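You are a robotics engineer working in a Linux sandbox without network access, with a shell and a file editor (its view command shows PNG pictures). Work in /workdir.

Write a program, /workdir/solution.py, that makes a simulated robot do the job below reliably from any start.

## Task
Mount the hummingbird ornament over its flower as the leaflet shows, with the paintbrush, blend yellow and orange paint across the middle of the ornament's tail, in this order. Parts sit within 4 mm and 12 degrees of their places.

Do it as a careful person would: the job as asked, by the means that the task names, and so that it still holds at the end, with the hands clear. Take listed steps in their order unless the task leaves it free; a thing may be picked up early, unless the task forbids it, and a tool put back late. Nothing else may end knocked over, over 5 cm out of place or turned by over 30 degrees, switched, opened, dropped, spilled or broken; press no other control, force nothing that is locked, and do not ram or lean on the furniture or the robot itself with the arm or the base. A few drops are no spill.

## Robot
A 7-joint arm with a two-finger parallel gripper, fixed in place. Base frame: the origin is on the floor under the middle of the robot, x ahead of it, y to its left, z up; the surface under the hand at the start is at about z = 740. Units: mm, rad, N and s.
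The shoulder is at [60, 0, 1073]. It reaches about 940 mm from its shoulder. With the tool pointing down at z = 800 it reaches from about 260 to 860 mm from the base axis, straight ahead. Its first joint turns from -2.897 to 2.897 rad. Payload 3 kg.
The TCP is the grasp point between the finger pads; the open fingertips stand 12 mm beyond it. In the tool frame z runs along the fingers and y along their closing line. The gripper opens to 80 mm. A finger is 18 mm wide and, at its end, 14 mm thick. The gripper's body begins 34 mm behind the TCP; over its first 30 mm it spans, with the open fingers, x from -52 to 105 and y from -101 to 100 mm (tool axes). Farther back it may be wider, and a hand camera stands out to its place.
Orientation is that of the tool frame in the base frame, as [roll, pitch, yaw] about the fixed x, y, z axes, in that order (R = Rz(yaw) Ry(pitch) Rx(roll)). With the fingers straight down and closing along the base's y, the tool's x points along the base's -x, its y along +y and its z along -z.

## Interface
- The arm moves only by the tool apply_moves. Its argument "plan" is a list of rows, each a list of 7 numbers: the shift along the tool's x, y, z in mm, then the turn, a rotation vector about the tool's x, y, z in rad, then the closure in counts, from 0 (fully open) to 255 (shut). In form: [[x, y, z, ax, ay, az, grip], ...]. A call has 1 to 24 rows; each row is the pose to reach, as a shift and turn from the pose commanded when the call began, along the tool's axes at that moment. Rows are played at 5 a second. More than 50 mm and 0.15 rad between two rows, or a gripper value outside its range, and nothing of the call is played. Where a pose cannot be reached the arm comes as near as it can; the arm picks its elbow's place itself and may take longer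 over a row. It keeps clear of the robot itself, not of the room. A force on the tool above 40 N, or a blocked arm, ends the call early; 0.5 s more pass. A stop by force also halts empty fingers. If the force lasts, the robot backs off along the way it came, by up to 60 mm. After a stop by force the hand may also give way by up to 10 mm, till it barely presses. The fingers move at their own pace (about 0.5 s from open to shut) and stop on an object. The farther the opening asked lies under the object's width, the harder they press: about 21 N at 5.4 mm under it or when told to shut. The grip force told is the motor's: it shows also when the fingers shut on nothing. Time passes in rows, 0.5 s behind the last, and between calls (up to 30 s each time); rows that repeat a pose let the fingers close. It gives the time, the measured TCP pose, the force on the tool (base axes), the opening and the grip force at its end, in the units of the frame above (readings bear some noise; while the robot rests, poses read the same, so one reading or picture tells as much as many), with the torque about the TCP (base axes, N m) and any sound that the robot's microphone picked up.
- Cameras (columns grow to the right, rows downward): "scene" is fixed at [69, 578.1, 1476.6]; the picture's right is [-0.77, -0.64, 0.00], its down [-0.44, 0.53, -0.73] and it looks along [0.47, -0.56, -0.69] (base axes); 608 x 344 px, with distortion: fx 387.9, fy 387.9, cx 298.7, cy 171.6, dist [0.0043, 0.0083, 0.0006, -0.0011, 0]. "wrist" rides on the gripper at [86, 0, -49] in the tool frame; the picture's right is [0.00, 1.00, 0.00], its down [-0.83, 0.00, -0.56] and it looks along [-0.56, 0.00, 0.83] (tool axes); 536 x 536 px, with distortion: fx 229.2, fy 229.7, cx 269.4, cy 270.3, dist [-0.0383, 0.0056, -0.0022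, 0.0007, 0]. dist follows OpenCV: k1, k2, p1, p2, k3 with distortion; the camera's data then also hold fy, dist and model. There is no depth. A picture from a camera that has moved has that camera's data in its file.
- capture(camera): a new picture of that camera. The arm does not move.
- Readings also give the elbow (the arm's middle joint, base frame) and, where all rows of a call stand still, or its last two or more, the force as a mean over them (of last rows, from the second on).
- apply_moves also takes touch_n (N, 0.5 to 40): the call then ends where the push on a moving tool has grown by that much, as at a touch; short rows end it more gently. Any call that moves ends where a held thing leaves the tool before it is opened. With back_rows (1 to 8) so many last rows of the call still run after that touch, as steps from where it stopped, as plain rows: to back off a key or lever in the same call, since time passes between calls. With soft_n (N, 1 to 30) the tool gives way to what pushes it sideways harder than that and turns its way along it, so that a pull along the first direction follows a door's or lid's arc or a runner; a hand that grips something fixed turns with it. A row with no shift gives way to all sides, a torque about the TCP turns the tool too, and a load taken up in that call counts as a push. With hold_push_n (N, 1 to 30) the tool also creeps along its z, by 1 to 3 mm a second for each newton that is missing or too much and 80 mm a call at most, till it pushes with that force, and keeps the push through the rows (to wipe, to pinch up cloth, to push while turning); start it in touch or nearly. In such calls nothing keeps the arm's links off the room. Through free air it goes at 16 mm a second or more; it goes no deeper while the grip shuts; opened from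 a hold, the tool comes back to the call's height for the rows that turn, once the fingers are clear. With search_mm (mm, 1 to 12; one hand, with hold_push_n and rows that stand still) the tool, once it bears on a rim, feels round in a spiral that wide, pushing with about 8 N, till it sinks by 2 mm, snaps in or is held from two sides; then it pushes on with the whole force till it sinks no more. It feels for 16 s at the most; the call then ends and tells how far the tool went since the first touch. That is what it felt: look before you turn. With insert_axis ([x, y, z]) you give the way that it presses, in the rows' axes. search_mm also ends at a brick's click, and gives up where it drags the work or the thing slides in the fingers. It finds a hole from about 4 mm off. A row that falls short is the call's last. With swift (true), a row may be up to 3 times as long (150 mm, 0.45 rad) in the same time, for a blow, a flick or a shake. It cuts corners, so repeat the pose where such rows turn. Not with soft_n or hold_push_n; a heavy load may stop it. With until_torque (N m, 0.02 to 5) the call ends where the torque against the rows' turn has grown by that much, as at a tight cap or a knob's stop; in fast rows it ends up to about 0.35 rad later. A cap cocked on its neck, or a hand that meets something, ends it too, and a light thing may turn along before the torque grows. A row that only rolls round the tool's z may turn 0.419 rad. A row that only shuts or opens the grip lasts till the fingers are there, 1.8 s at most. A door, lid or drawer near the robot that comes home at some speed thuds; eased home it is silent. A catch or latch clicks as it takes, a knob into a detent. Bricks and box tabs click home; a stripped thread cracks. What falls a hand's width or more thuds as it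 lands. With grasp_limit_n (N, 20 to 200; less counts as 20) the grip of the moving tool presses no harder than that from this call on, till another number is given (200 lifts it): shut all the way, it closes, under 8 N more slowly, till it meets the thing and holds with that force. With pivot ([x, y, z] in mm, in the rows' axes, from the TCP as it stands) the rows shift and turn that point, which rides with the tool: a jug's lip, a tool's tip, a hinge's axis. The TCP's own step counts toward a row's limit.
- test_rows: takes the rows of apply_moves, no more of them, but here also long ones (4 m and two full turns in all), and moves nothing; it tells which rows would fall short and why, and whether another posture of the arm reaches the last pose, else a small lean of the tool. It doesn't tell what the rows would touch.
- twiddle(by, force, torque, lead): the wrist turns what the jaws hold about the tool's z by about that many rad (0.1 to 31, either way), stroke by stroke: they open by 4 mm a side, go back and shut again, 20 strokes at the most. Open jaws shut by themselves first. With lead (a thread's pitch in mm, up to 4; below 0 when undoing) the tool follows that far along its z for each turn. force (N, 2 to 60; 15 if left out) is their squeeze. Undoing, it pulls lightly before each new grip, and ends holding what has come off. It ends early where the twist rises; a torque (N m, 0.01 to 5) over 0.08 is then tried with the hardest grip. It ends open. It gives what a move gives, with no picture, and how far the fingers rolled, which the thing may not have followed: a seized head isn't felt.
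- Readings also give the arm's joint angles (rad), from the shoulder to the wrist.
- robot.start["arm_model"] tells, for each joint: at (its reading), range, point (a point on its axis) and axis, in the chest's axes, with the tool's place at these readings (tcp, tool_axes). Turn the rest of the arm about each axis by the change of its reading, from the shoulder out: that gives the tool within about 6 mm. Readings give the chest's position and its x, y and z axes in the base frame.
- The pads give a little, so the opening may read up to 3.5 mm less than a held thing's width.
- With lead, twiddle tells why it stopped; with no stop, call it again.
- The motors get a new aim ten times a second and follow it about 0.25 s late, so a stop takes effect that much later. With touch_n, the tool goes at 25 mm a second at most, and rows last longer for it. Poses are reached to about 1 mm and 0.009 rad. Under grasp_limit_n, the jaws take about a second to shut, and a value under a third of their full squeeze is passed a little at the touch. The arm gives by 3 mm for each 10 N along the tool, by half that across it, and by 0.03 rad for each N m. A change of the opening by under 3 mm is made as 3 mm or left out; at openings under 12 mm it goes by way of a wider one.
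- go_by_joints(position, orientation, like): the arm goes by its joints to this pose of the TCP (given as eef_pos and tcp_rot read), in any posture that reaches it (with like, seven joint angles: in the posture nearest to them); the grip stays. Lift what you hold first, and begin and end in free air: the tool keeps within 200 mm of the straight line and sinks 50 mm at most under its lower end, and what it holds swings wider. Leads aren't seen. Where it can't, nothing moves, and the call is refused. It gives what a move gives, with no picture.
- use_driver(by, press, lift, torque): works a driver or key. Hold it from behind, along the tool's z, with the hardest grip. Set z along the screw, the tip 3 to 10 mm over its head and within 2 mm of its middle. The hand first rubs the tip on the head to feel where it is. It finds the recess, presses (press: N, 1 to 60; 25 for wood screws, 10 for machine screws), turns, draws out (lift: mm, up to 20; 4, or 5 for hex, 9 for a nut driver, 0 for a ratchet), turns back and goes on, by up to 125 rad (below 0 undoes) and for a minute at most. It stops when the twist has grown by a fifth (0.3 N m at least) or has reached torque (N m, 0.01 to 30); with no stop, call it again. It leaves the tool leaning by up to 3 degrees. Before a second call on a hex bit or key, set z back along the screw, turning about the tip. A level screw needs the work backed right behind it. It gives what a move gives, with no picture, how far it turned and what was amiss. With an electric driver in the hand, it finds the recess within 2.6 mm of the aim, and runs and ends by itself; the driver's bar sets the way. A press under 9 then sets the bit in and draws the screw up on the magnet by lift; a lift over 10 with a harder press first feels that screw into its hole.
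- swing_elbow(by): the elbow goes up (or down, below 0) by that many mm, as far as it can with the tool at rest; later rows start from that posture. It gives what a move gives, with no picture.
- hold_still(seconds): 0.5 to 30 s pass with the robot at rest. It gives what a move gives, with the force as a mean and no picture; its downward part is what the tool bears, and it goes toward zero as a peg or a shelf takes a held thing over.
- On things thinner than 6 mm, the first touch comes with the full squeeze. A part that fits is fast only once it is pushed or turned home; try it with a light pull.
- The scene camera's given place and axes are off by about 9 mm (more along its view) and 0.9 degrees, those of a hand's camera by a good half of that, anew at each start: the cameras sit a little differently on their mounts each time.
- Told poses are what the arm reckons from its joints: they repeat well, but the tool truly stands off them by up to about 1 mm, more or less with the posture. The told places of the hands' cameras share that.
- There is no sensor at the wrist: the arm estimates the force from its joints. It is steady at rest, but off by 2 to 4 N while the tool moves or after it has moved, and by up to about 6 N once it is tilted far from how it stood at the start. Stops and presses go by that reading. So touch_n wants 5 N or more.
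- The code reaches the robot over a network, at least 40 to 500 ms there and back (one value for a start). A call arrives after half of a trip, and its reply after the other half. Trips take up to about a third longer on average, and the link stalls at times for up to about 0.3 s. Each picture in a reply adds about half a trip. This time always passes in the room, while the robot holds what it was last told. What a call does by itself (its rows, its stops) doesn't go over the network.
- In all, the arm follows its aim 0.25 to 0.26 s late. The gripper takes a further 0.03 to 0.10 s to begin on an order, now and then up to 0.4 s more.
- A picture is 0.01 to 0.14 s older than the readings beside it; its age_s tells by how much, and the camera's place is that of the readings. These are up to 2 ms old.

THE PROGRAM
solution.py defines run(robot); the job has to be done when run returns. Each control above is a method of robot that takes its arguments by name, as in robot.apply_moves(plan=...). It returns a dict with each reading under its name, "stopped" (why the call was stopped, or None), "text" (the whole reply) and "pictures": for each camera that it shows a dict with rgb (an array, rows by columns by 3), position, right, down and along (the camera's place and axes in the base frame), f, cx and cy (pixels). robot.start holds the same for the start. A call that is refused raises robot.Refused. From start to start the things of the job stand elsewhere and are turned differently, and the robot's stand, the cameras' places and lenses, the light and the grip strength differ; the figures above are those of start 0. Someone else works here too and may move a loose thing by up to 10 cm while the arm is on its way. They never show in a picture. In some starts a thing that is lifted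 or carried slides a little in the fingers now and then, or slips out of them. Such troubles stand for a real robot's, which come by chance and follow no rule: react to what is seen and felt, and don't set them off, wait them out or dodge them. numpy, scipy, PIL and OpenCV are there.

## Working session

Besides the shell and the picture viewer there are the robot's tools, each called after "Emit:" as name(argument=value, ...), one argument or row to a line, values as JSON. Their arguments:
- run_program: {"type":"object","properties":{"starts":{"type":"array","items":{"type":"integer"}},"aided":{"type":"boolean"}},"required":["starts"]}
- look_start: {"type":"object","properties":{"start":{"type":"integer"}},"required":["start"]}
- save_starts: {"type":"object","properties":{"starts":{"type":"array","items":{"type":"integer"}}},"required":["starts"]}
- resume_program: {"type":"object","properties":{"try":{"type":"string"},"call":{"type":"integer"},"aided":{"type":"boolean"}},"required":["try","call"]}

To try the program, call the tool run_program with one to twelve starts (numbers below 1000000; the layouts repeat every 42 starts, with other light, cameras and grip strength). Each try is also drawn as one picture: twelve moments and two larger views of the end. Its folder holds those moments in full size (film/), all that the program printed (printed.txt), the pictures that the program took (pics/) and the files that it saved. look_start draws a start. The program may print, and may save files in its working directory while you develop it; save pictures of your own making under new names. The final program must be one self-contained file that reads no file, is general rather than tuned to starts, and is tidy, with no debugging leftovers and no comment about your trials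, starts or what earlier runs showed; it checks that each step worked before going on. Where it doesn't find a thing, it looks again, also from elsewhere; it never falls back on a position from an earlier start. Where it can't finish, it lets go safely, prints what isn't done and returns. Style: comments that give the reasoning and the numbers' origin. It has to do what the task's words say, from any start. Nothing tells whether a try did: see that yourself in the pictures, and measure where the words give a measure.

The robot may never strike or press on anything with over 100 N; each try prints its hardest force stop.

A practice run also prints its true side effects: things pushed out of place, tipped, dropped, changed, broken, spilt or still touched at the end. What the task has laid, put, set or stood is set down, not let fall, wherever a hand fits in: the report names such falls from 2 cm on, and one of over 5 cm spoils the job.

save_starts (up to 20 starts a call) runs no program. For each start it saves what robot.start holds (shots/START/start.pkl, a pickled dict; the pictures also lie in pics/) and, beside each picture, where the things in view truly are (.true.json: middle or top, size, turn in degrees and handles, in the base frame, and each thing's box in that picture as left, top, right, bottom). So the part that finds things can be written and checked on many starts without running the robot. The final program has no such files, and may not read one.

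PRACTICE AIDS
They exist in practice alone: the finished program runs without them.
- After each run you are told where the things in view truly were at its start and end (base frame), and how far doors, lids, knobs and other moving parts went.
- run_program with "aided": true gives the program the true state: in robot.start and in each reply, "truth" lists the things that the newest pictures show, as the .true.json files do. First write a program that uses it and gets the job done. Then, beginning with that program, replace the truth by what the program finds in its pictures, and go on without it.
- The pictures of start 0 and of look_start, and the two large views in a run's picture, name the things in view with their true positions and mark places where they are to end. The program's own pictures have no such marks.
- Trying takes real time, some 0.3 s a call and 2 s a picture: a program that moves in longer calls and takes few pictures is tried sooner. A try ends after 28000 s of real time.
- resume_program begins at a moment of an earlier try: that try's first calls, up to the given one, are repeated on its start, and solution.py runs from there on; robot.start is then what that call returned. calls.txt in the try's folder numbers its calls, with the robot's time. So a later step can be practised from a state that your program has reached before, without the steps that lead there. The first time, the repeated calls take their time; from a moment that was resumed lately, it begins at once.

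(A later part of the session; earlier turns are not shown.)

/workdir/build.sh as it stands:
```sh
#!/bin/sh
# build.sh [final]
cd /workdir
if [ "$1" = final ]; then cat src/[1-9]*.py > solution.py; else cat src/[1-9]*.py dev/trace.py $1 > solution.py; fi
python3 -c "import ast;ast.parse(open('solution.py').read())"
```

```bash
cd /workdir; cat src/80_mount.py src/90_run.py
```

```text
# ---------------------------------------------------------------------------------------------
# Mounting the parts
# ---------------------------------------------------------------------------------------------

HOVER = 12.0        # from this high the camera sees under the part to the mouth of its seat
SEEN = 0.6          # of its outline: a thing in its place mostly shows 0.9, one that is not 0.3
# The seats have 1 mm of play, so tries 0.8 mm apart leave no gap. The tries reach farther along
# the camera's view, where a picture tells least.
TRIES = sorted(grid(np.arange(-3, 4) * 0.8, np.arange(-2, 3) * 0.8, 0),
               key=lambda p: math.hypot(p[0], 1.4 * p[1]))


class Assembler(Handler):
    def seat_pose(self, name, height=0.0):
        """Where a part belongs, or so much farther up its holder. The holder's measured pose
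        gives the place, the plinth the turn."""
        seat = SEATS[name]
        T = self.scene.poses[seat.holder] @ shift(z=height) @ seat.place
        if seat.holder == "plinth":
            return T
        return pose(T[:3, 3], (self.seat_pose(seat.holder) @ seat.place)[:3, :3])

    def true_place(self, name):
        """Where a part belongs when post and stem stand straight."""
        if name == "plinth":
            return self.scene.poses[name]
        return self.true_place(SEATS[name].holder) @ SEATS[name].place

    def tool_at(self, name, way, height):
        return self.seat_pose(name, height) @ way @ inverse(self.grip)

    def height_over_seat(self, name, way):
        return (self.arm.pose @ self.grip @ inverse(way))[2, 3] - self.seat_pose(name)[2, 3]

    def ways_in(self, name, grasp, points, margin=2.0):
        """How a part can be mounted with a grasp, the cheapest first: (cost, turn, height of the
        release). The palm may meet the stem before a leaf is down; the leaf then slides the rest."""
        ways, seat = [], SEATS[name]
        for way in seat.turns:
            T = self.seat_pose(name) @ way @ grasp.tool
            high = shift(z=seat.travel + HOVER + 10) @ T
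            if T[2, 2] > 0.1 or clearance(high, grasp.width, points) < margin + 2:
                ways.append((math.inf, way, 0))
                continue
            # From less than 25 degrees above it, the camera misjudges how far off the mouth is.
            eye = apply(shift(z=HOVER) @ T, self.arm.mount.told[:3, 3]) - self.seat_pose(name)[:3, 3]
            blind = 5 * max(0.0, math.sin(25 * DEG) - unit(eye)[2])
            cost, early = min((pose_cost(shift(z=early) @ T, grasp, points, margin) + 0.05 * early, early)
                              for early in ((0, 3, 6, 9, 12) if SHAPES[name] is LEAF else (0,)))
            ways.append((cost + blind, way, early))
        if name == "flower":
            # Its eight petals do not tell how its square socket lies, so two turns are needed.
            pairs = [[a, b] for a, b in zip(ways, ways[1:] + ways[:1])]
            return sorted(min(pairs, key=lambda pair: pair[0][0] + pair[1][0]), key=lambda option: -option[0])
        return [min(ways, key=by_cost)]

    def mounting_use(self, name):
        points, costs = self.scene.cloud(name), {}

        def use(grasp):
            key = grasp.tool.tobytes()
            if key not in costs:
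                costs[key] = self.ways_in(name, grasp, points)[0][0] if grasp.cost < MOVING_ONLY else math.inf
            return costs[key]

        return use

    def sight(self, name, views, T, spread, starts, about=None):
        """Fits a thing near a pose; returns its pose and the share of its outline that is seen.

        Parallel edges are easily taken for each other, so the fit is begun from several sides:
        from the pose itself, and from each of the starts (changes of it) both ways."""
        hiding, about = self.scene.known(name) + self.load(views[-1]), T if about is None else about
        fits = [fit(views, SHAPES[name], T, spread, about, hiding, (4, 3, 2, 2), start)
                for start in [np.zeros(6), *starts, *np.negative(starts)]]
        return max([(fits[0][0], fits[0][1] + 0.04)] + fits[1:], key=by_quality)

    def sight_plinth(self, view):
        """Updates the plinth if it is seen, and returns the share of its outline that is. The fit
        leaves room for the arm's own error in height and tilt, which a low view would otherwise
        take for a shift; that part of it is then dropped."""
        before = self.scene.poses["plinth"]
        T, support = self.sight("plinth", [view], before, (2, 2, 0.5, 0.003, 0.003, 0.03), 4 * np.eye(6)[:2])
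        if support > SEEN:
            change = inverse(before) @ T
            self.scene.note("plinth", before @ shift(*change[:2, 3]) @ turn(rotvec(change)[2] * Z))
        return support

    def sight_holder(self, name, view):
        """Updates plinth and holder from the picture that also shows the held part, so that the
        camera's remaining error is the same for both. False if the holder's top is not seen."""
        scene, holder = self.scene, SEATS[name].holder
        plinth_support, top_seen = self.sight_plinth(view), False
        if holder != "plinth" and plinth_support > SEEN - 0.15:
            top = apply(scene.poses[holder], SHAPES[holder].marks[-1])
            whole = in_sight(view, top, self.load(view)).all()
            if whole:
                # Post and stem have 1 mm of play in holes 16 mm deep, so they may lean by 3.5 degrees.
                T, support = self.sight(holder, [view], self.seat_pose(holder),
                                        (0.5, 0.5, 0, 0.03, 0.03, 0.05), 0.04 * np.eye(6)[3:5])
            else:
                T, support = self.sight(holder, [view], scene.poses[holder],
                                        (0.3, 0.3, 0, 0.008, 0.008, 0.02), [])
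            if support > SEEN:
                scene.poses[holder], top_seen = T, whole
        # A level camera has only a corner of the plinth in view; the holder then bears it out.
        if plinth_support <= SEEN and not top_seen:
            self.find("plinth")
            raise Setback("the plinth was not where it had been")
        return top_seen or holder == "plinth"

    def approach(self, name, way):
        """Stops high up and to one side, where the held part cannot hide its holder."""
        high, room = self.tool_at(name, way, SEATS[name].travel + 45), self.room()
        aside = unit(np.cross(Z, apply(high, self.arm.mount.told[:3, 3]) - high[:3, 3]))
        stops = [pose(side * aside) @ high for side in (35, -35)]
        self.go(max(stops, key=lambda T: min(room(T), 30) - strain(T)))
        view = self.look()
        self.check_grip(view)
        if not self.sight_holder(name, view):
            self.confirm(SEATS[name].holder)
        self.go(self.tool_at(name, way, SEATS[name].travel + HOVER + 5))

    def align(self, name, way):
        """Brings the held part over the mouth of its seat; returns the tool's pose."""
        for _ in range(5):
            view = self.look()
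            self.check_grip(view)
            self.sight_holder(name, view)
            goal = self.tool_at(name, way, SEATS[name].travel + HOVER)
            distance, angle = difference(view.tool @ self.grip, goal @ self.grip)
            if distance < 1.2 and angle < 1.5 * DEG:
                return view.tool
            if min(map(self.room(), line(view.tool, goal, 8))) < 2:
                raise Regrip(f"the {name} has turned too far in the fingers")
            if not self.arm.slide(goal, 4, view.tool, touch_n=9):
                self.lift(10)
                raise Regrip(f"the {name} met something over its seat")
        raise Setback(f"the {name} could not be lined up")

    def try_mouth(self, name, way, offset, origin):
        """Lowers the part through the mouth of its seat. If it meets the rim, it comes back up
        and the height of that touch is returned."""
        arm, travel = self.arm, SEATS[name].travel
        over, inside = (pose(offset) @ self.tool_at(name, way, travel + h) for h in (3, -8))
        # At 0.8 mm a row, the arm's lag adds only some 3 N to a touch.
        arm.play(line(origin, over, 2.5, 0.06) + line(over, inside, 0.8), origin, touch_n=6)
        if arm.gap < EMPTY:
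            raise Setback(f"the {name} has slipped out")
        height = self.height_over_seat(name, way) - travel
        if height < offset[2] - 6.5:        # more than a picture misjudges the height by
            return None
        arm.slide(shift(z=3 - min(height, 0)) @ arm.pose, 1.5)
        return height

    def enter(self, name, ways):
        """Finds the seat's mouth by eye, and where that misses, by feel; returns the way that fits.

        No picture tells well how far from the camera the part is, but a touch that comes early
        or late does, and the tries then move up or down the line of sight. Late touches only count
        if several agree, as one may mean that the part has wedged in the mouth."""
        arm, seat, touches, tried = self.arm, SEATS[name], [], [[] for _ in ways]
        self.approach(name, ways[0][1])
        for count in (1, 5, 8, 10):
            # The arm gives by about half a millimetre before a touch is felt.
            agreed = len(touches) > 3 and np.ptp(touches) < 1.2
            rise = 0.8 * np.clip(np.median(touches or [-1]) + 0.5, -4 * agreed, 7)
            for (_, way, early), done in zip(ways, tried):
                origin = self.align(name, way)
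                mouth = self.seat_pose(name, seat.travel + HOVER)[:3, 3]
                sight = apply(origin, arm.mount.told[:3, 3]) - mouth
                sight[2] = max(sight[2], 0.5 * np.linalg.norm(sight))
                pattern = apply(turn(heading(sight) * Z), TRIES) + rise * sight / sight[2]
                offsets = [offset for offset in pattern
                           if all(math.dist(offset[:2], other[:2]) > 0.55 for other in done)][:count]
                done += offsets * (count > 1)       # the middle is worth a second try, after a new look
                for offset in offsets:
                    touch = self.try_mouth(name, way, offset, origin)
                    if touch is None:
                        return way, early
                    touches.append(touch)
                    view = arm.look()
                    origin = view.tool
                    self.check_grip(view)
                arm.slide(shift(z=HOVER - 3) @ arm.pose, 4)
        raise Regrip(f"the {name} does not find its seat")

    def push_home(self, name, way, early):
        """Down along the holder, which now guides the part: till it bears, or to the release height."""
        for force in (7, 12):
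            left = self.height_over_seat(name, way)
            if left > early + 2.5:
                down = self.seat_pose(name, early or -4)[:3, 3] - self.seat_pose(name, left)[:3, 3]
                self.arm.slide(pose(down) @ self.arm.pose, 1.5, touch_n=force)

    def straighten(self, name):
        """Sets the holder upright by the part on its top. The upper leaf's weight would tip the
        stem again, so that is first leant the other way over all its play. This levers its foot
        to the leaf's side of the hole, where the wall props it."""
        holder, start = SEATS[name].holder, self.arm.pose
        for lean in (3.7, 0) if name == "flower" else (0,):
            step = (self.true_place(name) @ shift(y=lean))[:3, 3] - self.seat_pose(name)[:3, 3]
            self.arm.slide(pose(step * (1, 1, 0)) @ start, 0.8, touch_n=6)
        self.scene.poses[holder] = self.true_place(holder)

    def misplacement(self, name, T):
        """How far a part's middle is off its place, and by what angle. The stem's play in its
        hole keeps the parts on it within 4 mm, so it is let pass. The post's play does not."""
        off = apply(T, SHAPES[name].middle) - apply(self.true_place(name), SHAPES[name].middle)
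        allowance = {"flower": 2.0, "upper leaf": 1.2, "bird": -0.6}.get(name, 0.0)
        aside = max(0.0, math.hypot(*off[:2]) - allowance)
        return math.hypot(aside, off[2]), difference(T, self.true_place(name))[1]

    def before_camera(self, name):
        """Whether the camera has a part's seat near and well within its view."""
        camera = self.arm.pose @ self.arm.mount.told
        local = apply(inverse(camera) @ self.seat_pose(name), SHAPES[name].middle)
        return bool(np.linalg.norm(local) < 240 and angle_between(local, Z) < 38 * DEG)

    def confirm(self, name, may_nudge=True):
        """Looks whether a part sits in its seat. If not, it and what rests on it count as loose."""
        scene, views, seen = self.scene, [], None
        # The fit is begun from the part shifted, and from it leaning with its holder.
        starts = [*(2 * np.eye(6)[:3]), (3, 0, 0, 0, 0.05, 0), (0, 3, 0, -0.05, 0, 0)]
        for side in [None] * self.before_camera(name) + [70, -70, 0, 120]:
            view = (self.look() if side is None else
                    self.look_at(apply(self.seat_pose(name), SHAPES[name].middle), 150, 50, side))
            if self.sight_plinth(view) <= SEEN:
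                if side is not None:
                    self.find("plinth")     # someone may have moved it
                    views, seen = [], None
                continue
            views.append(view)
            T, support = self.sight(name, views, self.seat_pose(name), (1, 1, 3, 0.05, 0.05, 0.1), starts)
            if support > SEEN:
                distance, angle = self.misplacement(name, T)
                # The task's 4 mm and 12 degrees, less what one picture, or several, may be off.
                if distance < 2.5 + 0.3 * len(views) and angle < (8 + 0.7 * len(views)) * DEG:
                    scene.poses[name] = self.seat_pose(name)
                    scene.mounted += [name] * (name not in scene.mounted)
                    return
                seen = inverse(self.true_place(name)) @ T
        scene.poses[name] = self.seat_pose(name) if seen is None else self.true_place(name) @ seen
        scene.mounted = [part for part in scene.mounted if name not in (part, SEATS[part].holder)]
        if name == "bird" and may_nudge and self.held is None and seen is not None and abs(seen[2, 3]) < 2.5:
            self.nudge_bird(seen[:3, 3])
            return self.confirm(name, False)
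        raise Setback(f"the {name} does not sit in its place")

    def nudge_bird(self, off):
        """The bird is down in its seat, but the post leans: takes a wing and sets both upright."""
        grasp = next((grasp for _, grasp in self.grasp_options("bird") if grasp.cost < MOVING_ONLY), None)
        if grasp is not None:
            self.close_on("bird", grasp)
            self.scene.poses["post"] = self.true_place("post") @ pose(off)
            self.straighten("bird")
            self.let_go()

    def confirm_all(self):
        """Post and stem are mostly hidden by now; what they carry tells how they stand."""
        for name in ("bird", "flower", "upper leaf", "lower leaf"):
            self.confirm(name)

    def take_off(self, name):
        options = self.grasp_options(name)
        self.scene.mounted.remove(name)
        self.move(name, options, self.mounting_use(name))

    def mount(self, name):
        if self.held not in (None, name):
            self.lay_aside(self.mounting_use(self.held))
        if name in self.lost_at and math.dist(self.lost_at[name][:2], self.seat_pose(name)[:2, 3]) < 5:
            del self.lost_at[name]      # lost right over its seat, it may have dropped in
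            return self.confirm(name)
        order = list(SEATS)
        if self.held is None:
            # If it has come off again, the later parts are in the hand's way.
            for later in order[:order.index(name):-1]:
                if later in self.scene.mounted:
                    self.take_off(later)
            self.fetch(name, self.mounting_use(name))
        try:
            ways = self.ways_in(name, self.present_grasp(), self.scene.cloud(), 0.3)
            if ways[0][0] == math.inf:
                raise Regrip(f"the {name} cannot be mounted as it is held")
            way, early = self.enter(name, ways)
        except Setback as trouble:
            self.reconsider_hold(trouble, self.mounting_use(name))
            raise
        self.push_home(name, way, early)
        if name in ("flower", "bird"):
            self.straighten(name)
        self.let_go()
        self.confirm(name)


# ---------------------------------------------------------------------------------------------
# The job
# ---------------------------------------------------------------------------------------------

PATIENCE = 10       # setbacks that one step may have


class Job(Painter):
    def wanting(self):
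        """What is still to be done, in its order, as {description: step}."""
        steps = {} if self.arm.mount.calibrated else {"find the things": self.get_bearings}
        for name in SEATS:
            if name not in self.scene.mounted:
                steps[f"mount the {name}"] = functools.partial(self.mount, name)
        for colour in STROKES:
            if colour not in self.painted:
                steps[f"paint the tail {colour}"] = functools.partial(self.paint, colour)
        if self.brush_home is not None:
            steps["put the brush back"] = self.put_brush_back
        steps["check the ornament"] = self.inspect
        return steps

    def inspect(self):
        self.confirm_all()
        self.stand_clear()

    def stand_clear(self):
        self.look_at(self.scene.middle("plinth"), 380, 20)

    def work(self):
        """Takes the steps till the last has succeeded (True) or one has failed too often."""
        setbacks = collections.Counter()
        while max(setbacks.values(), default=0) < PATIENCE:
            description, step = next(iter(self.wanting().items()))
            self.setbacks = setbacks[description]
            trouble = self.attempt(step)
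            if trouble is not None:
                print(f"Could not {description}: {trouble}.")
                setbacks[description] += 1
                self.attempt(self.take_stock)
            elif step == self.inspect:
                return True
        return False

    @staticmethod
    def attempt(step):
        """Returns what went wrong, if anything. Nothing may end the program with a part in hand."""
        try:
            step()
        except Exception as trouble:
            return trouble
        return None

    def set_down_anyhow(self):
        """Over a free place, if the arm gets there, and down till something is felt."""
        self.attempt(lambda: self.go(pose(self.free_places(self.held)[0] + 200 * Z, self.arm.pose[:3, :3])))
        self.arm.slide(shift(z=TABLE - self.arm.pose[2, 3]) @ self.arm.pose, 3, touch_n=6)
        self.let_go()

    def give_up(self):
        """Puts down what is held, in the best way that works, and takes the hand away."""
        for way in [self.put_brush_back] * (self.held == "brush") + [
                lambda: self.lay_aside(lambda grasp: 0.0), self.set_down_anyhow]:
            if self.held is not None:
                self.attempt(way)
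        self.attempt(self.stand_clear)


def run(robot):
    job = Job(robot)
    if job.work():
        print("The ornament is mounted and its tail painted.")
    else:
        job.give_up()
        print("Not done:", "; ".join(job.wanting()))
```

```bash
cd /workdir; cat src/85_paint.py; cat dev/trace.py | head -120
```

```text
# ---------------------------------------------------------------------------------------------
# Painting. A stroke takes 1 to 2 N, less than the arm can feel. But at that force the brush
# pivots between the pads, or the post leans in its hole. So the brush is pressed past the surface
# by more than any error, and still cannot press any harder.
# ---------------------------------------------------------------------------------------------

# A face has z as its normal. That of the tail lies in its middle, with x towards the body.
TAIL_FACE = shift(-25.5, 1, 36.5) @ turn(18 * DEG * Y)
DISH_FLOOR = 2.4
BRISTLES, BRISTLE_RADIUS = BRUSH_TIP - 4.7 * X, 3.5     # they touch things like a ball of this size
LEAD = 2.8      # their point lays the paint this far ahead of where they touch
HANDLE = Shape([rings((-89.2, 4), (60, 4), sides=8)[:, [2, 0, 1]]])
PRESS = 3.6     # up to 2.5 mm are taken up by the give of pads and bird; the rest covers the errors
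# The tail is a fan 21 mm wide whose middle third is 9 mm long; paint spreads 1.5 mm round a
# stroke, with a soft edge of 2 mm more. The strokes lie side by side and follow the feathers,
# since strokes from side to side would twist the bird on its peg. They run towards the tip: leant
# that way, the post comes back by the bird's weight, leant forward it would stay so.
# The outer feathers are shorter. Yellow leads at the tip's end and orange at the body's, and in
# between the two are mixed.
LANES = (0, -3, 3, -6, 6, -8.5, 8.5)
STROKES = {colour: np.array([((end + 7.2, 0.93 * y), (end + 0.04 * y * y, y)) for y in LANES])
           for colour, end in [("yellow", -4.3), ("orange", -3.7)]}
# The hue, (green - blue) / (red - blue), is the same in glare and shade. The bare tail has about
# 0.47. A coat of yellow raises it, and one of orange on the yellow lowers it, by so much.
HUE_STEPS = {"yellow": 0.2, "orange": -0.15}

# attitude: the brush's. aside: the hand's step from touching the face to seeing it past the brush.
Setup = collections.namedtuple("Setup", "face attitude aside")


def ahead_of(setup):
    """The way along the face that the brush points."""
    return unit((setup.attitude[:3, 0] @ setup.face[:3, :3])[:2])


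def slant_of(setup):
    return angle_between(setup.attitude[:3, 0], setup.face[:3, 2]) - 90 * DEG


def dipping_cost(setup):
    return 3 * abs(slant_of(setup) - 35 * DEG)


def stroking_cost(setup):
    """Best is a brush that points at the body and is drawn. One that points at the tip has to be
    pushed, and to stand steeper, so that its ferrule clears the bird's back. What pivots or points
    across the feathers twists the bird."""
    along, across = ahead_of(setup)
    cost = dipping_cost(setup) if along > 0 else 2.5 + 8 * abs(slant_of(setup) - 54 * DEG)
    pivots_across = abs(setup.attitude[:3, 2] @ setup.face[:3, 1])
    return cost + 1.5 * abs(across) + 3 * pivots_across + 10 * (abs(across) > 0.7)


def hues(view, colour, face, hidden_by):
    """The hues at eight spots along each of a colour's strokes, [spot, lane], a little in from
    the tail's edge. Bare or painted, the tail is warm in colour; spots that are not give nan."""
    starts, ends = np.swapaxes(STROKES[colour] * (0.9, 0.88), 0, 1)
    spots = apply(face, np.linspace(starts, ends, 8) @ [X, Y]).reshape(-1, 3)
    red, green, blue = sample(view.image, view.project(spots)).T
    seen = in_sight(view, spots, hidden_by) & (sample(colour_map(view, "warm"), view.project(spots)) > 0.5)
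    return np.where(seen, (green - blue) / np.maximum(red - blue, 10), np.nan).reshape(8, -1)


class Painter(Assembler):
    def __init__(self, robot):
        super().__init__(robot)
        self.brush_home = None
        self.painted = []
        self.hues_before = {}

    def brush_at(self, setup, point=(0, 0)):
        """The tool's pose with the brush just touching a face, for painting a point of it."""
        touch = apply(setup.face, (*(point - LEAD * ahead_of(setup)), BRISTLE_RADIUS))
        return pose(touch) @ setup.attitude @ shift(*-BRISTLES) @ inverse(rolled(self.grip, -Y))

    def step_aside(self, setup, room):
        """The step to a free place for seeing a face, or None. It goes up, to one side till the
        brush hides nothing, and as far forward as keeps the face off the picture's edge, which is
        50 degrees from its middle."""
        T, forward, options = self.brush_at(setup), unit(setup.attitude[:3, 0] * (1, 1, 0)), []
        field = apply(setup.face, grid(range(-6, 7, 3), range(-15, 16, 3), 0))
        for far, high, side in itertools.product((0, 8, 16), (18, 26), (15, -15, 22, -22)):
            step = far * forward + high * Z + side * T[:3, 1]
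            camera = pose(step) @ T @ self.arm.mount.told
            off = angle_between(apply(inverse(camera), setup.face[:3, 3]), Z)
            hidden = BRUSH.hides(pose(step) @ T @ self.grip, camera[:3, 3], field).mean()
            least = min(map(room, line(shift(z=18) @ T, pose(step) @ T, 8)))
            if least > 6:
                cost = max(off / DEG, 38) + (far + high + abs(side)) / 8 - min(least, 15) / 4 + 50 * hidden
                options.append((cost, step))
        return min(options, key=by_cost, default=(0, None))[1]

    def hover_over(self, face, cost):
        """Takes the brush to above a face, and returns the setup that suits the cost and the arm best."""
        points, present, options = self.scene.cloud(), posture(self.arm.pose), []
        for yaw, pitch, roll in itertools.product(YAWS, (25, 32, 36, 40, 48, 56), (0, -12, 12)):
            setup = Setup(face, yaw @ turn(pitch * DEG * Y) @ turn(roll * DEG * X), None)
            T = self.brush_at(setup)
            if slant_of(setup) > 21 * DEG and strain(T) < 10:
                way = 0.0 if present is None else np.abs(posture(T)[0] - present[0]).max()
                options.append((cost(setup) + 2 * (strain(T) + self.distrust(T)) + abs(roll) / 50 + 0.1 * way,
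                                setup, T))
        room = self.room()
        for _, setup, T in sorted(options, key=by_cost):
            # The strokes reach 8 mm to either side.
            if (all(clearance(T @ shift(y=y), self.arm.gap, points, (HANDLE, self.grip)) > 4
                    for y in (0, -8, 8)) and all(room(shift(z=z) @ T) > 8 for z in (18, 29))):
                aside = self.step_aside(setup, room)
                if aside is not None and find_route(self.arm.pose, shift(z=40) @ T, room):
                    self.failed_reaches.append(T)       # till it is known to have served
                    self.go(shift(z=40) @ T)
                    return setup._replace(aside=aside)
        raise Regrip("the brush cannot get there as it is held")

    def guide(self, stops):
        """Moves through (pose, step) pairs, and backs off from anything that is felt."""
        if not self.arm.play(through(self.arm.pose, stops), touch_n=10):
            self.arm.slide(shift(z=20) @ self.arm.pose, 4)
            raise Setback("the brush met something")

    def peek(self, setup):
        """A picture of a face from aside, which also tells how the brush now sits in the fingers."""
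        T = self.brush_at(setup)
        self.guide([(shift(z=18) @ T, 5), (pose(setup.aside) @ T, 5)])
        view = self.look()
        self.check_grip(view)
        if not in_sight(view, apply(view.tool @ self.grip, [BRUSH_TIP])).all():
            raise Regrip("the brush has pivoted out of the camera's view")
        return view

    def stroke(self, setup, start, end, depth, gain=0.0):
        """One stroke between two points of a face, going deeper by the gain. It rests a row at both
        ends, as the arm cuts corners. A drawn brush is pressed square to its length, so that its tip
        stays put; a pushed one square to the face, so that it never pulls against the stroke."""
        drawn = (end - start) @ ahead_of(setup) < 0
        out = setup.attitude[:3, 2] if drawn else 0.7 * setup.face[:3, 2]
        self.guide([(pose(-down * out) @ self.brush_at(setup, point), step) for point, down, step in [
            (start, -9, 5), (start, depth, 1.5), (start, depth, 1),
            (end, depth + gain, 1.5), (end, depth + gain, 1), (end, -9, 3)]])

    def dip(self, colour):
        """Draws the brush through the middle of a puddle, till its bristles show that colour."""
        setup = self.hover_over(self.scene.poses["dish"] @ shift(*PAINTS[colour], DISH_FLOOR), dipping_cost)
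        around = grid(range(-18, 19, 2), range(-18, 19, 2), 1)
        seen = Evidence([self.look_aside(self.peek(setup))]).at(colour, apply(setup.face, around))
        if seen.sum() < 30:     # of some 80 points that a puddle covers
            self.find("dish")
            raise Setback(f"the {colour} paint was not where it had been")
        middle = np.average(around, 0, seen)[:2]
        for depth in (2.5, 4, 6):
            self.stroke(setup, middle + 3 * ahead_of(setup), middle, depth)
            view = self.peek(setup)
            bristles = apply(view.tool @ self.grip, grid(range(79, 87), [-0.7, 0, 0.7], 1))
            if sample(colour_map(view, colour), view.project(bristles)).mean() > 0.4:
                self.failed_reaches.pop()
                return
        raise Setback(f"the brush does not take up the {colour} paint")

    def measure_bird(self):
        """The bird may sit some degrees askew, which moves its tail; so it is seen from two sides."""
        self.confirm_all()
        rump = apply(self.seat_pose("bird"), (-15, 0, 36))
        views = [self.look_at(rump, 130, tilt, side) for tilt, side in [(10, 0), (45, 90)]]
        T, support = self.sight("bird", views, self.seat_pose("bird"), (1, 1, 1.5, 0.04, 0.04, 0.12),
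                                np.diag([2.5, 2.5, 0, 0, 0, 0.1])[[0, 1, 5]])
        if support < 0.5:
            raise Setback("the bird could not be measured")
        self.scene.poses["bird"] = T

    def tail(self):
        return self.scene.poses["bird"] @ TAIL_FACE

    def peek_at_tail(self, colour, setup):
        """The share of a full coat of this colour that each spot has; nan where it is not seen.
        The tail's own tip is yellow, so a bird left leaning must not be taken for a painted one."""
        view = self.peek(setup)
        T, support = self.sight("bird", [view], self.scene.poses["bird"], (0.3, 0.3, 0.3, 0.04, 0.04, 0.06),
                                0.05 * np.eye(6)[3:], self.true_place("post"))
        if support > 0.45 and difference(T @ TAIL_FACE, self.tail())[0] > 1.5:
            self.scene.poses["bird"] = T
        now = hues(view, colour, self.tail(), self.load(view))
        if np.isnan(now).mean() > 0.6:
            self.measure_bird()
            raise Setback("the bird was not where it had been")
        return (now - self.hues_before.setdefault(colour, now)) / HUE_STEPS[colour]

    def lay_coat(self, colour, repeat):
        """Strokes the lanes that are not seen to be covered, and returns how many stay thin. With
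        each repeat they go deeper, longer and, as the tail falls away to its sides, farther out."""
        self.dip(colour)
        setup = self.hover_over(self.tail(), stroking_cost)
        wanting = np.sum(self.peek_at_tail(colour, setup) >= 0.5, axis=0) < 6
        gain = 0.45 + 0.35 * repeat     # the brush stays pivoted, so it only bears while going deeper
        for k, (start, end) in enumerate(STROKES[colour][wanting] * (1 + 0.15 * repeat, 1 + 0.08 * repeat)):
            self.stroke(setup._replace(face=self.tail()), start, end, PRESS + gain * k, gain)
        thin = np.sum(self.peek_at_tail(colour, setup) < 0.5, axis=0) > 2
        self.failed_reaches.pop()
        return thin.sum()

    def paint(self, colour):
        if self.held is None:
            self.measure_bird()
            self.find("dish")
            self.fetch("brush", self.painting_use)
        try:
            # A lane that stays thin after a repeat is one seen over the tail's edge.
            covered = any(self.lay_coat(colour, repeat) <= repeat for repeat in range(3))
        except Setback as trouble:
            self.reconsider_hold(trouble, self.painting_use)
            raise
        if not covered:
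            self.measure_bird()
            raise Setback(f"the {colour} paint does not cover the tail")
        self.painted.append(colour)

    def painting_use(self, grasp):
        """Best is a grasp that also serves to put the brush back."""
        return math.inf if grasp.cost >= MOVING_ONLY else min(self.returning_use(grasp), 4.0)

    def returning_use(self, grasp):
        return 0.0 if self.brush_home is None else self.brush_place(grasp)[0]

    def brush_place(self, grasp):
        """The cost of putting the brush back with a grasp, and the pose for it: its own place or,
        if the ornament now keeps the hand from that, one well within 5 cm and 30 degrees of it."""
        points, best = self.scene.cloud("brush"), (math.inf, None)
        changes = [(0, 0, 0), (0, -8, 0), (0, 8, 0), (0, -20, 0), (0, 20, 0), (-20, 0, 0), (20, 0, 0),
                   (0, 0, -15), (0, 0, 15)]
        for (x, y, yaw), z in itertools.product(changes, (0, 6)):
            cost = math.hypot(x, y, yaw) / 8 + z / 5
            T = shift(z=z) @ self.brush_home @ shift(x, y) @ turn(yaw * DEG * Z)
            if cost < best[0]:
                best = min(best, (cost + pose_cost(T @ grasp.tool, grasp, points, 0.5), T), key=by_cost)
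        return best

    def take(self, name, grasp):
        T = self.scene.poses[name]
        super().take(name, grasp)
        if name == "brush" and self.brush_home is None:
            self.brush_home = T

    def mount(self, name):
        if self.held == "brush":
            self.put_brush_back()
            if name == "bird":      # with the hand free, a nudge may do
                return self.confirm(name)
        super().mount(name)

    def put_brush_back(self):
        if self.held is None:
            self.fetch("brush", self.returning_use)
        cost, T = self.brush_place(self.present_grasp())
        if cost == math.inf:
            self.lay_aside(self.returning_use)
            raise Setback("the brush cannot be put back as it is held")
        self.put_down(T)
        self.find("brush")
        distance, angle = difference(self.scene.poses["brush"], self.brush_home)
        if distance > 42 or angle > 25 * DEG:
            raise Setback("the brush has rolled away from its place")
        self.brush_home = None

import pickle,time,builtins
TF=open('trace.txt','w'); NOTES=[]; NTRY=collections.Counter()
def print(*a):
    s=' '.join(map(str,a)); TF.write(s+'\n'); TF.flush()
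    if s.startswith(('Could not','Not done','CRASH','DEV','The ornament','pictures','    WATCH','  PUT DOWN')): NOTES.append(s[:110] if not s.startswith('  PUT') else s[2:].split('[')[0])
    if s.startswith('    try'): NTRY[TAG[0][7:]]+=1
    if s.startswith('  COAT'): NTRY[s.split()[1]]+=1
LOG=[]; TAG=['survey']; T0=time.time()
np.set_printoptions(precision=2,suppress=True,linewidth=170)
TN={'leaflet':'leaflet','plinth':'slate plinth','block':'drying block','post':'oak post','stem':'flower stem','dish':'paint dish','rest':'brush rest','brush':'paintbrush','flower':'clay flower','lower leaf':'clay leaf','upper leaf':'clay leaf','bird':'hummingbird ornament'}
JOB=[None]
def f6(T): return f"{T[:3,3].round(2).tolist()} {(rotvec(T)/DEG).round(1).tolist()}"
class Spy:
    def __init__(s,r): s.r=r; s.n=0; s.start=r.start; s.Refused=r.Refused
    def __getattr__(s,k):
        f=getattr(s.r,k)
        def g(**kw):
            s.n+=1; r=f(**kw)
            if k=='capture':
                j=JOB[0]
                if kw['camera']=='wrist' and j: LOG.append(dict(tag=TAG[0],n=s.n,pic=r['pictures']['wrist'],last={k:x for k,x in j.arm.reading.items() if k not in('pictures','truth')},truth=r.get('truth'),poses=dict(j.scene.poses),held=j.held,grip=j.grip,error=j.arm.mount.error.copy(),told=j.arm.mount.told.copy(),mounted=list(j.scene.mounted),table=None if j.scene.table is None else j.scene.table.points[j.scene.table.vertices],fixtures=j.scene.fixtures,colour=j.arm.mount.table_colour,extra={k:(tuple(x) if k=='grasp' and x else x) for k,x in vars(j).items() if k in('grasp','home')}))
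            else:
                o={a:b for a,b in kw.items() if a not in('plan','position','orientation','like','insert_axis')}
                if 'grasp_limit_n' in o or 'hold_push_n' in o or (r['stopped'] and ('as much as was asked' not in r['stopped'] or TAG[0][:6]!='insert' or ' N' in r['stopped'])) or 'out of reach' in r['text']:
                    print(f"    #{s.n} {k if k!='apply_moves' else len(kw['plan'])} {o} -> z{r['eef_pos'][2]:.1f} gap{r['finger_gap']} F{r['contact_force']} {str(r['stopped']).replace('the force on the tool changed by as much as was asked','TOUCH').split('the commanded pose')[0][:160] if r['stopped'] else ''}"+(' OUT OF REACH' if 'out of reach' in r['text'] else '')+(' | '+r['text'].split('\n')[0][:260] if 'search_mm' in kw else ''))
            return r
        return g
def wrapm(cls,name,before=None,after=None):
    f=getattr(cls,name)
    def g(self,*a,**k):
        x=before(self,*a,**k) if before else None
        r=f(self,*a,**k)
        if after: after(self,r,x,*a,**k)
        return r
    setattr(cls,name,g)
def terr(name,T):
    ts=[t for t in (LOG[-1]['truth'] or []) if t['name']==TN[name]]
    if not ts: return ''
    c=apply(T,SHAPES[name].middle); t=min(ts,key=lambda t:np.linalg.norm(c-t['centre']))
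    return f"truth d{(c-t['centre']).round(1).tolist()} yaw{t['yaw']} tilt{t['tilt']} z{t['foot_top_z']}"
def tag(t): TAG[0]=t
wrapm(Finder,'__init__',after=lambda s,r,x,rob: JOB.__setitem__(0,s))
wrapm(Finder,'overview',before=lambda s: (tag('survey'),print('  overview p',len(LOG))),after=lambda s,r,x: tag('plinth'))
wrapm(Finder,'get_bearings',after=lambda s,r,x: print('bearings',len(LOG),'cam',f6(s.arm.mount.error),'missing',[n for n in SHAPES if n not in s.scene.poses]))
wrapm(Finder,'find',before=lambda s,n,*a: tag('find '+n),after=lambda s,r,x,n,*a: print(f'found {n} p{len(LOG)-1}',s.scene.middle(n).round(0).tolist(),f'tilt {angle_between(s.scene.poses[n][:3,2],Z)/DEG:.0f}',terr(n,s.scene.poses[n])))
wrapm(Handler,'close_on',before=lambda s,n,g: (tag('take '+n),print(f'  take {n} #{s.arm.robot.n} at',g.tool[:3,3].round(1).tolist(),'z',g.tool[:3,2].round(2).tolist(),'y',g.tool[:3,1].round(2).tolist())))
wrapm(Handler,'put_down',before=lambda s,T: (tag('put '+s.held),print(f'  PUT DOWN {s.held} #{s.arm.robot.n}',f6(T))))
Q=[0]
wrapm(HeldPart,'fit',after=lambda s,r,x,*a: Q.__setitem__(0,r[1]))
def gl(s,x,v,*a):
    d=s.grip@inverse(x); print(f'    grip p{len(LOG)-1} q{Q[0]:.2f}',d[[0,2],3].round(1).tolist(),round(rotvec(d)[1]/DEG,1),terr(s.held,v.tool@s.grip))
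wrapm(Handler,'check_grip',before=lambda s,*a: s.grip,after=lambda s,r,x,*a: gl(s,x,*a))
wrapm(Assembler,'enter',before=lambda s,n,w: (tag('insert '+n),print(f'  insert {n} #{s.arm.robot.n}',[(round(c,1),e) for c,_,e in w])))
wrapm(Assembler,'sight_plinth',before=lambda s,v: s.scene.poses['plinth'],after=lambda s,r,x,v: (r<=0.6 or difference(x,s.scene.poses['plinth'])[0]>1.5) and print('    PLINTH',r,f6(inverse(x)@s.scene.poses['plinth'])))
wrapm(Assembler,'sight',after=lambda s,r,x,n,*a: n!='plinth' and print(f'    sight {n} p{len(LOG)-1} {r[1]:.2f}',f6(inverse(s.seat_pose(n))@r[0]),terr(n,r[0]) if TAG[0][:4]=='conf' else ''))
wrapm(Assembler,'try_mouth',after=lambda s,r,x,n,w,o,*a: print(f'    try #{s.arm.robot.n}',o.round(1).tolist(),'IN' if r is None else f'rim {r:.1f}'))
wrapm(Assembler,'push_home',after=lambda s,r,x,n,w,e: print(f'    home at {s.height_over_seat(n,w):.1f} F{s.arm.force[2]}'))
wrapm(Assembler,'straighten',before=lambda s,n: s.arm.pose,after=lambda s,r,x,n: print('    straightened',((s.arm.pose-x)[:3,3]@s.scene.poses['plinth'][:3,:3]).round(1).tolist()))
wrapm(Assembler,'misplacement',after=lambda s,r,x,n,T: print(f'      off {r[0]:.1f} {r[1]/DEG:.1f}'))
wrapm(Assembler,'confirm',before=lambda s,n,*a: tag('confirm '+n))
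wrapm(Assembler,'nudge_bird',before=lambda s,o: print('DEV nudge',o.round(1).tolist()))
wrapm(Scene,'watch',before=lambda s,*a: dict(s.poses),after=lambda s,r,x,*a: [print('    WATCH moved',n,round(difference(x[n],s.poses[n])[0])) for n in x if x[n] is not s.poses[n]])
wrapm(Painter,'paint',before=lambda s,c: (tag('paint '+c),print('PAINT',c,'#',s.arm.robot.n)))
wrapm(Painter,'lay_coat',before=lambda s,c,k: tag('paint '+c),after=lambda s,r,x,c,k: print('  COAT',c,k,'thin',r))
wrapm(Painter,'hover_over',after=lambda s,r,x,f,c: print(f'  hover #{s.arm.robot.n} {c.__name__[:4]} {c(r):.1f} brush dir in face',(r.attitude[:3,0]@f[:3,:3]).round(2).tolist(),'side',round(r.attitude[:3,2]@f[:3,1],2),f'strain {strain(s.arm.pose):.1f}','aside',r.aside.round().tolist()))
wrapm(Painter,'peek_at_tail',before=lambda s,*a: s.tail(),after=lambda s,r,x,c,*a: print(f'    tints p{len(LOG)-1}','MOVED' if difference(x,s.tail())[0] else '',np.median(np.nan_to_num(r,nan=-9),0).astype(float).round(1).tolist(),'nan',int(np.isnan(r).sum())))
import traceback
def _attempt(step):
    try: step()
    except Setback as e: return e
    except Exception as e: print('CRASH',traceback.format_exc()[-900:]); return e
Job.attempt=staticmethod(_attempt)
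def _tail(s,*a):
    if a and s.held: return
    tag('end')
    for ang in [(100,15,0)]: s.look_at(apply(s.scene.poses['bird'],(-24,0,36)),*ang)
    print('TAILPIC',len(LOG)-1)
wrapm(Job,'stand_clear',before=lambda s: 'bird' in s.scene.mounted and _tail(s))
_run=run
def final():
    t={}
    for l in LOG:
        leaves=[x for x in l['truth'] or [] if x['name']=='clay leaf']
        t.update({x['name']:x for x in l['truth'] or []})
        if len(leaves)==2: t['l1'],t['l2']=sorted(leaves,key=lambda x:x['centre'][2])
    if 'l1' not in t: return ''
    P=t['slate plinth']; R=turn(-P['yaw']*DEG*Z); s='FINAL'
    for n,nom in {'clay flower':(31,-8,75),'hummingbird ornament':(-27,7,109),'l2':(31,-28,39.5)}.items():
        d=apply(R,np.array(t[n]['centre'])-P['centre'])+(0,0,10)-nom; s+=f" {n.split()[-1][:4]} {np.linalg.norm(d):.1f} t{t[n]['tilt']}"
    return s
def run(robot):
    try: _run(Spy(robot))
    finally:
        pickle.dump(LOG,open('log.pkl','wb')); print('pictures',len(LOG),'real',round(time.time()-T0),'robot',JOB[0].arm.reading['time_s']); builtins.print(' | '.join(NOTES)[-900:],dict(NTRY),final())
```

```bash
cd /workdir/dev; time timeout 500 python z4.py 270,330,700,770 2>&1 | tail -30
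```

```text
270 ....... ....... ....... ......p ....... ....... ....... ....... ....... ....... ....... .......
330 ....... ....... ....... ....... ....... ....... ....... ....... ....... ....... ....... .......
700 ....... ....... ....... ....... ....... ....... ....... ....... ....... ....... ....... .......
770 ....... ....... ....... ....... ....... ....... ....... ....... ....... ....... ....... .......
real	0m26.980s
user	0m52.167s
sys	0m0.377s
```

```bash
cd /workdir; ./build.sh
```

```text
(no output)
```

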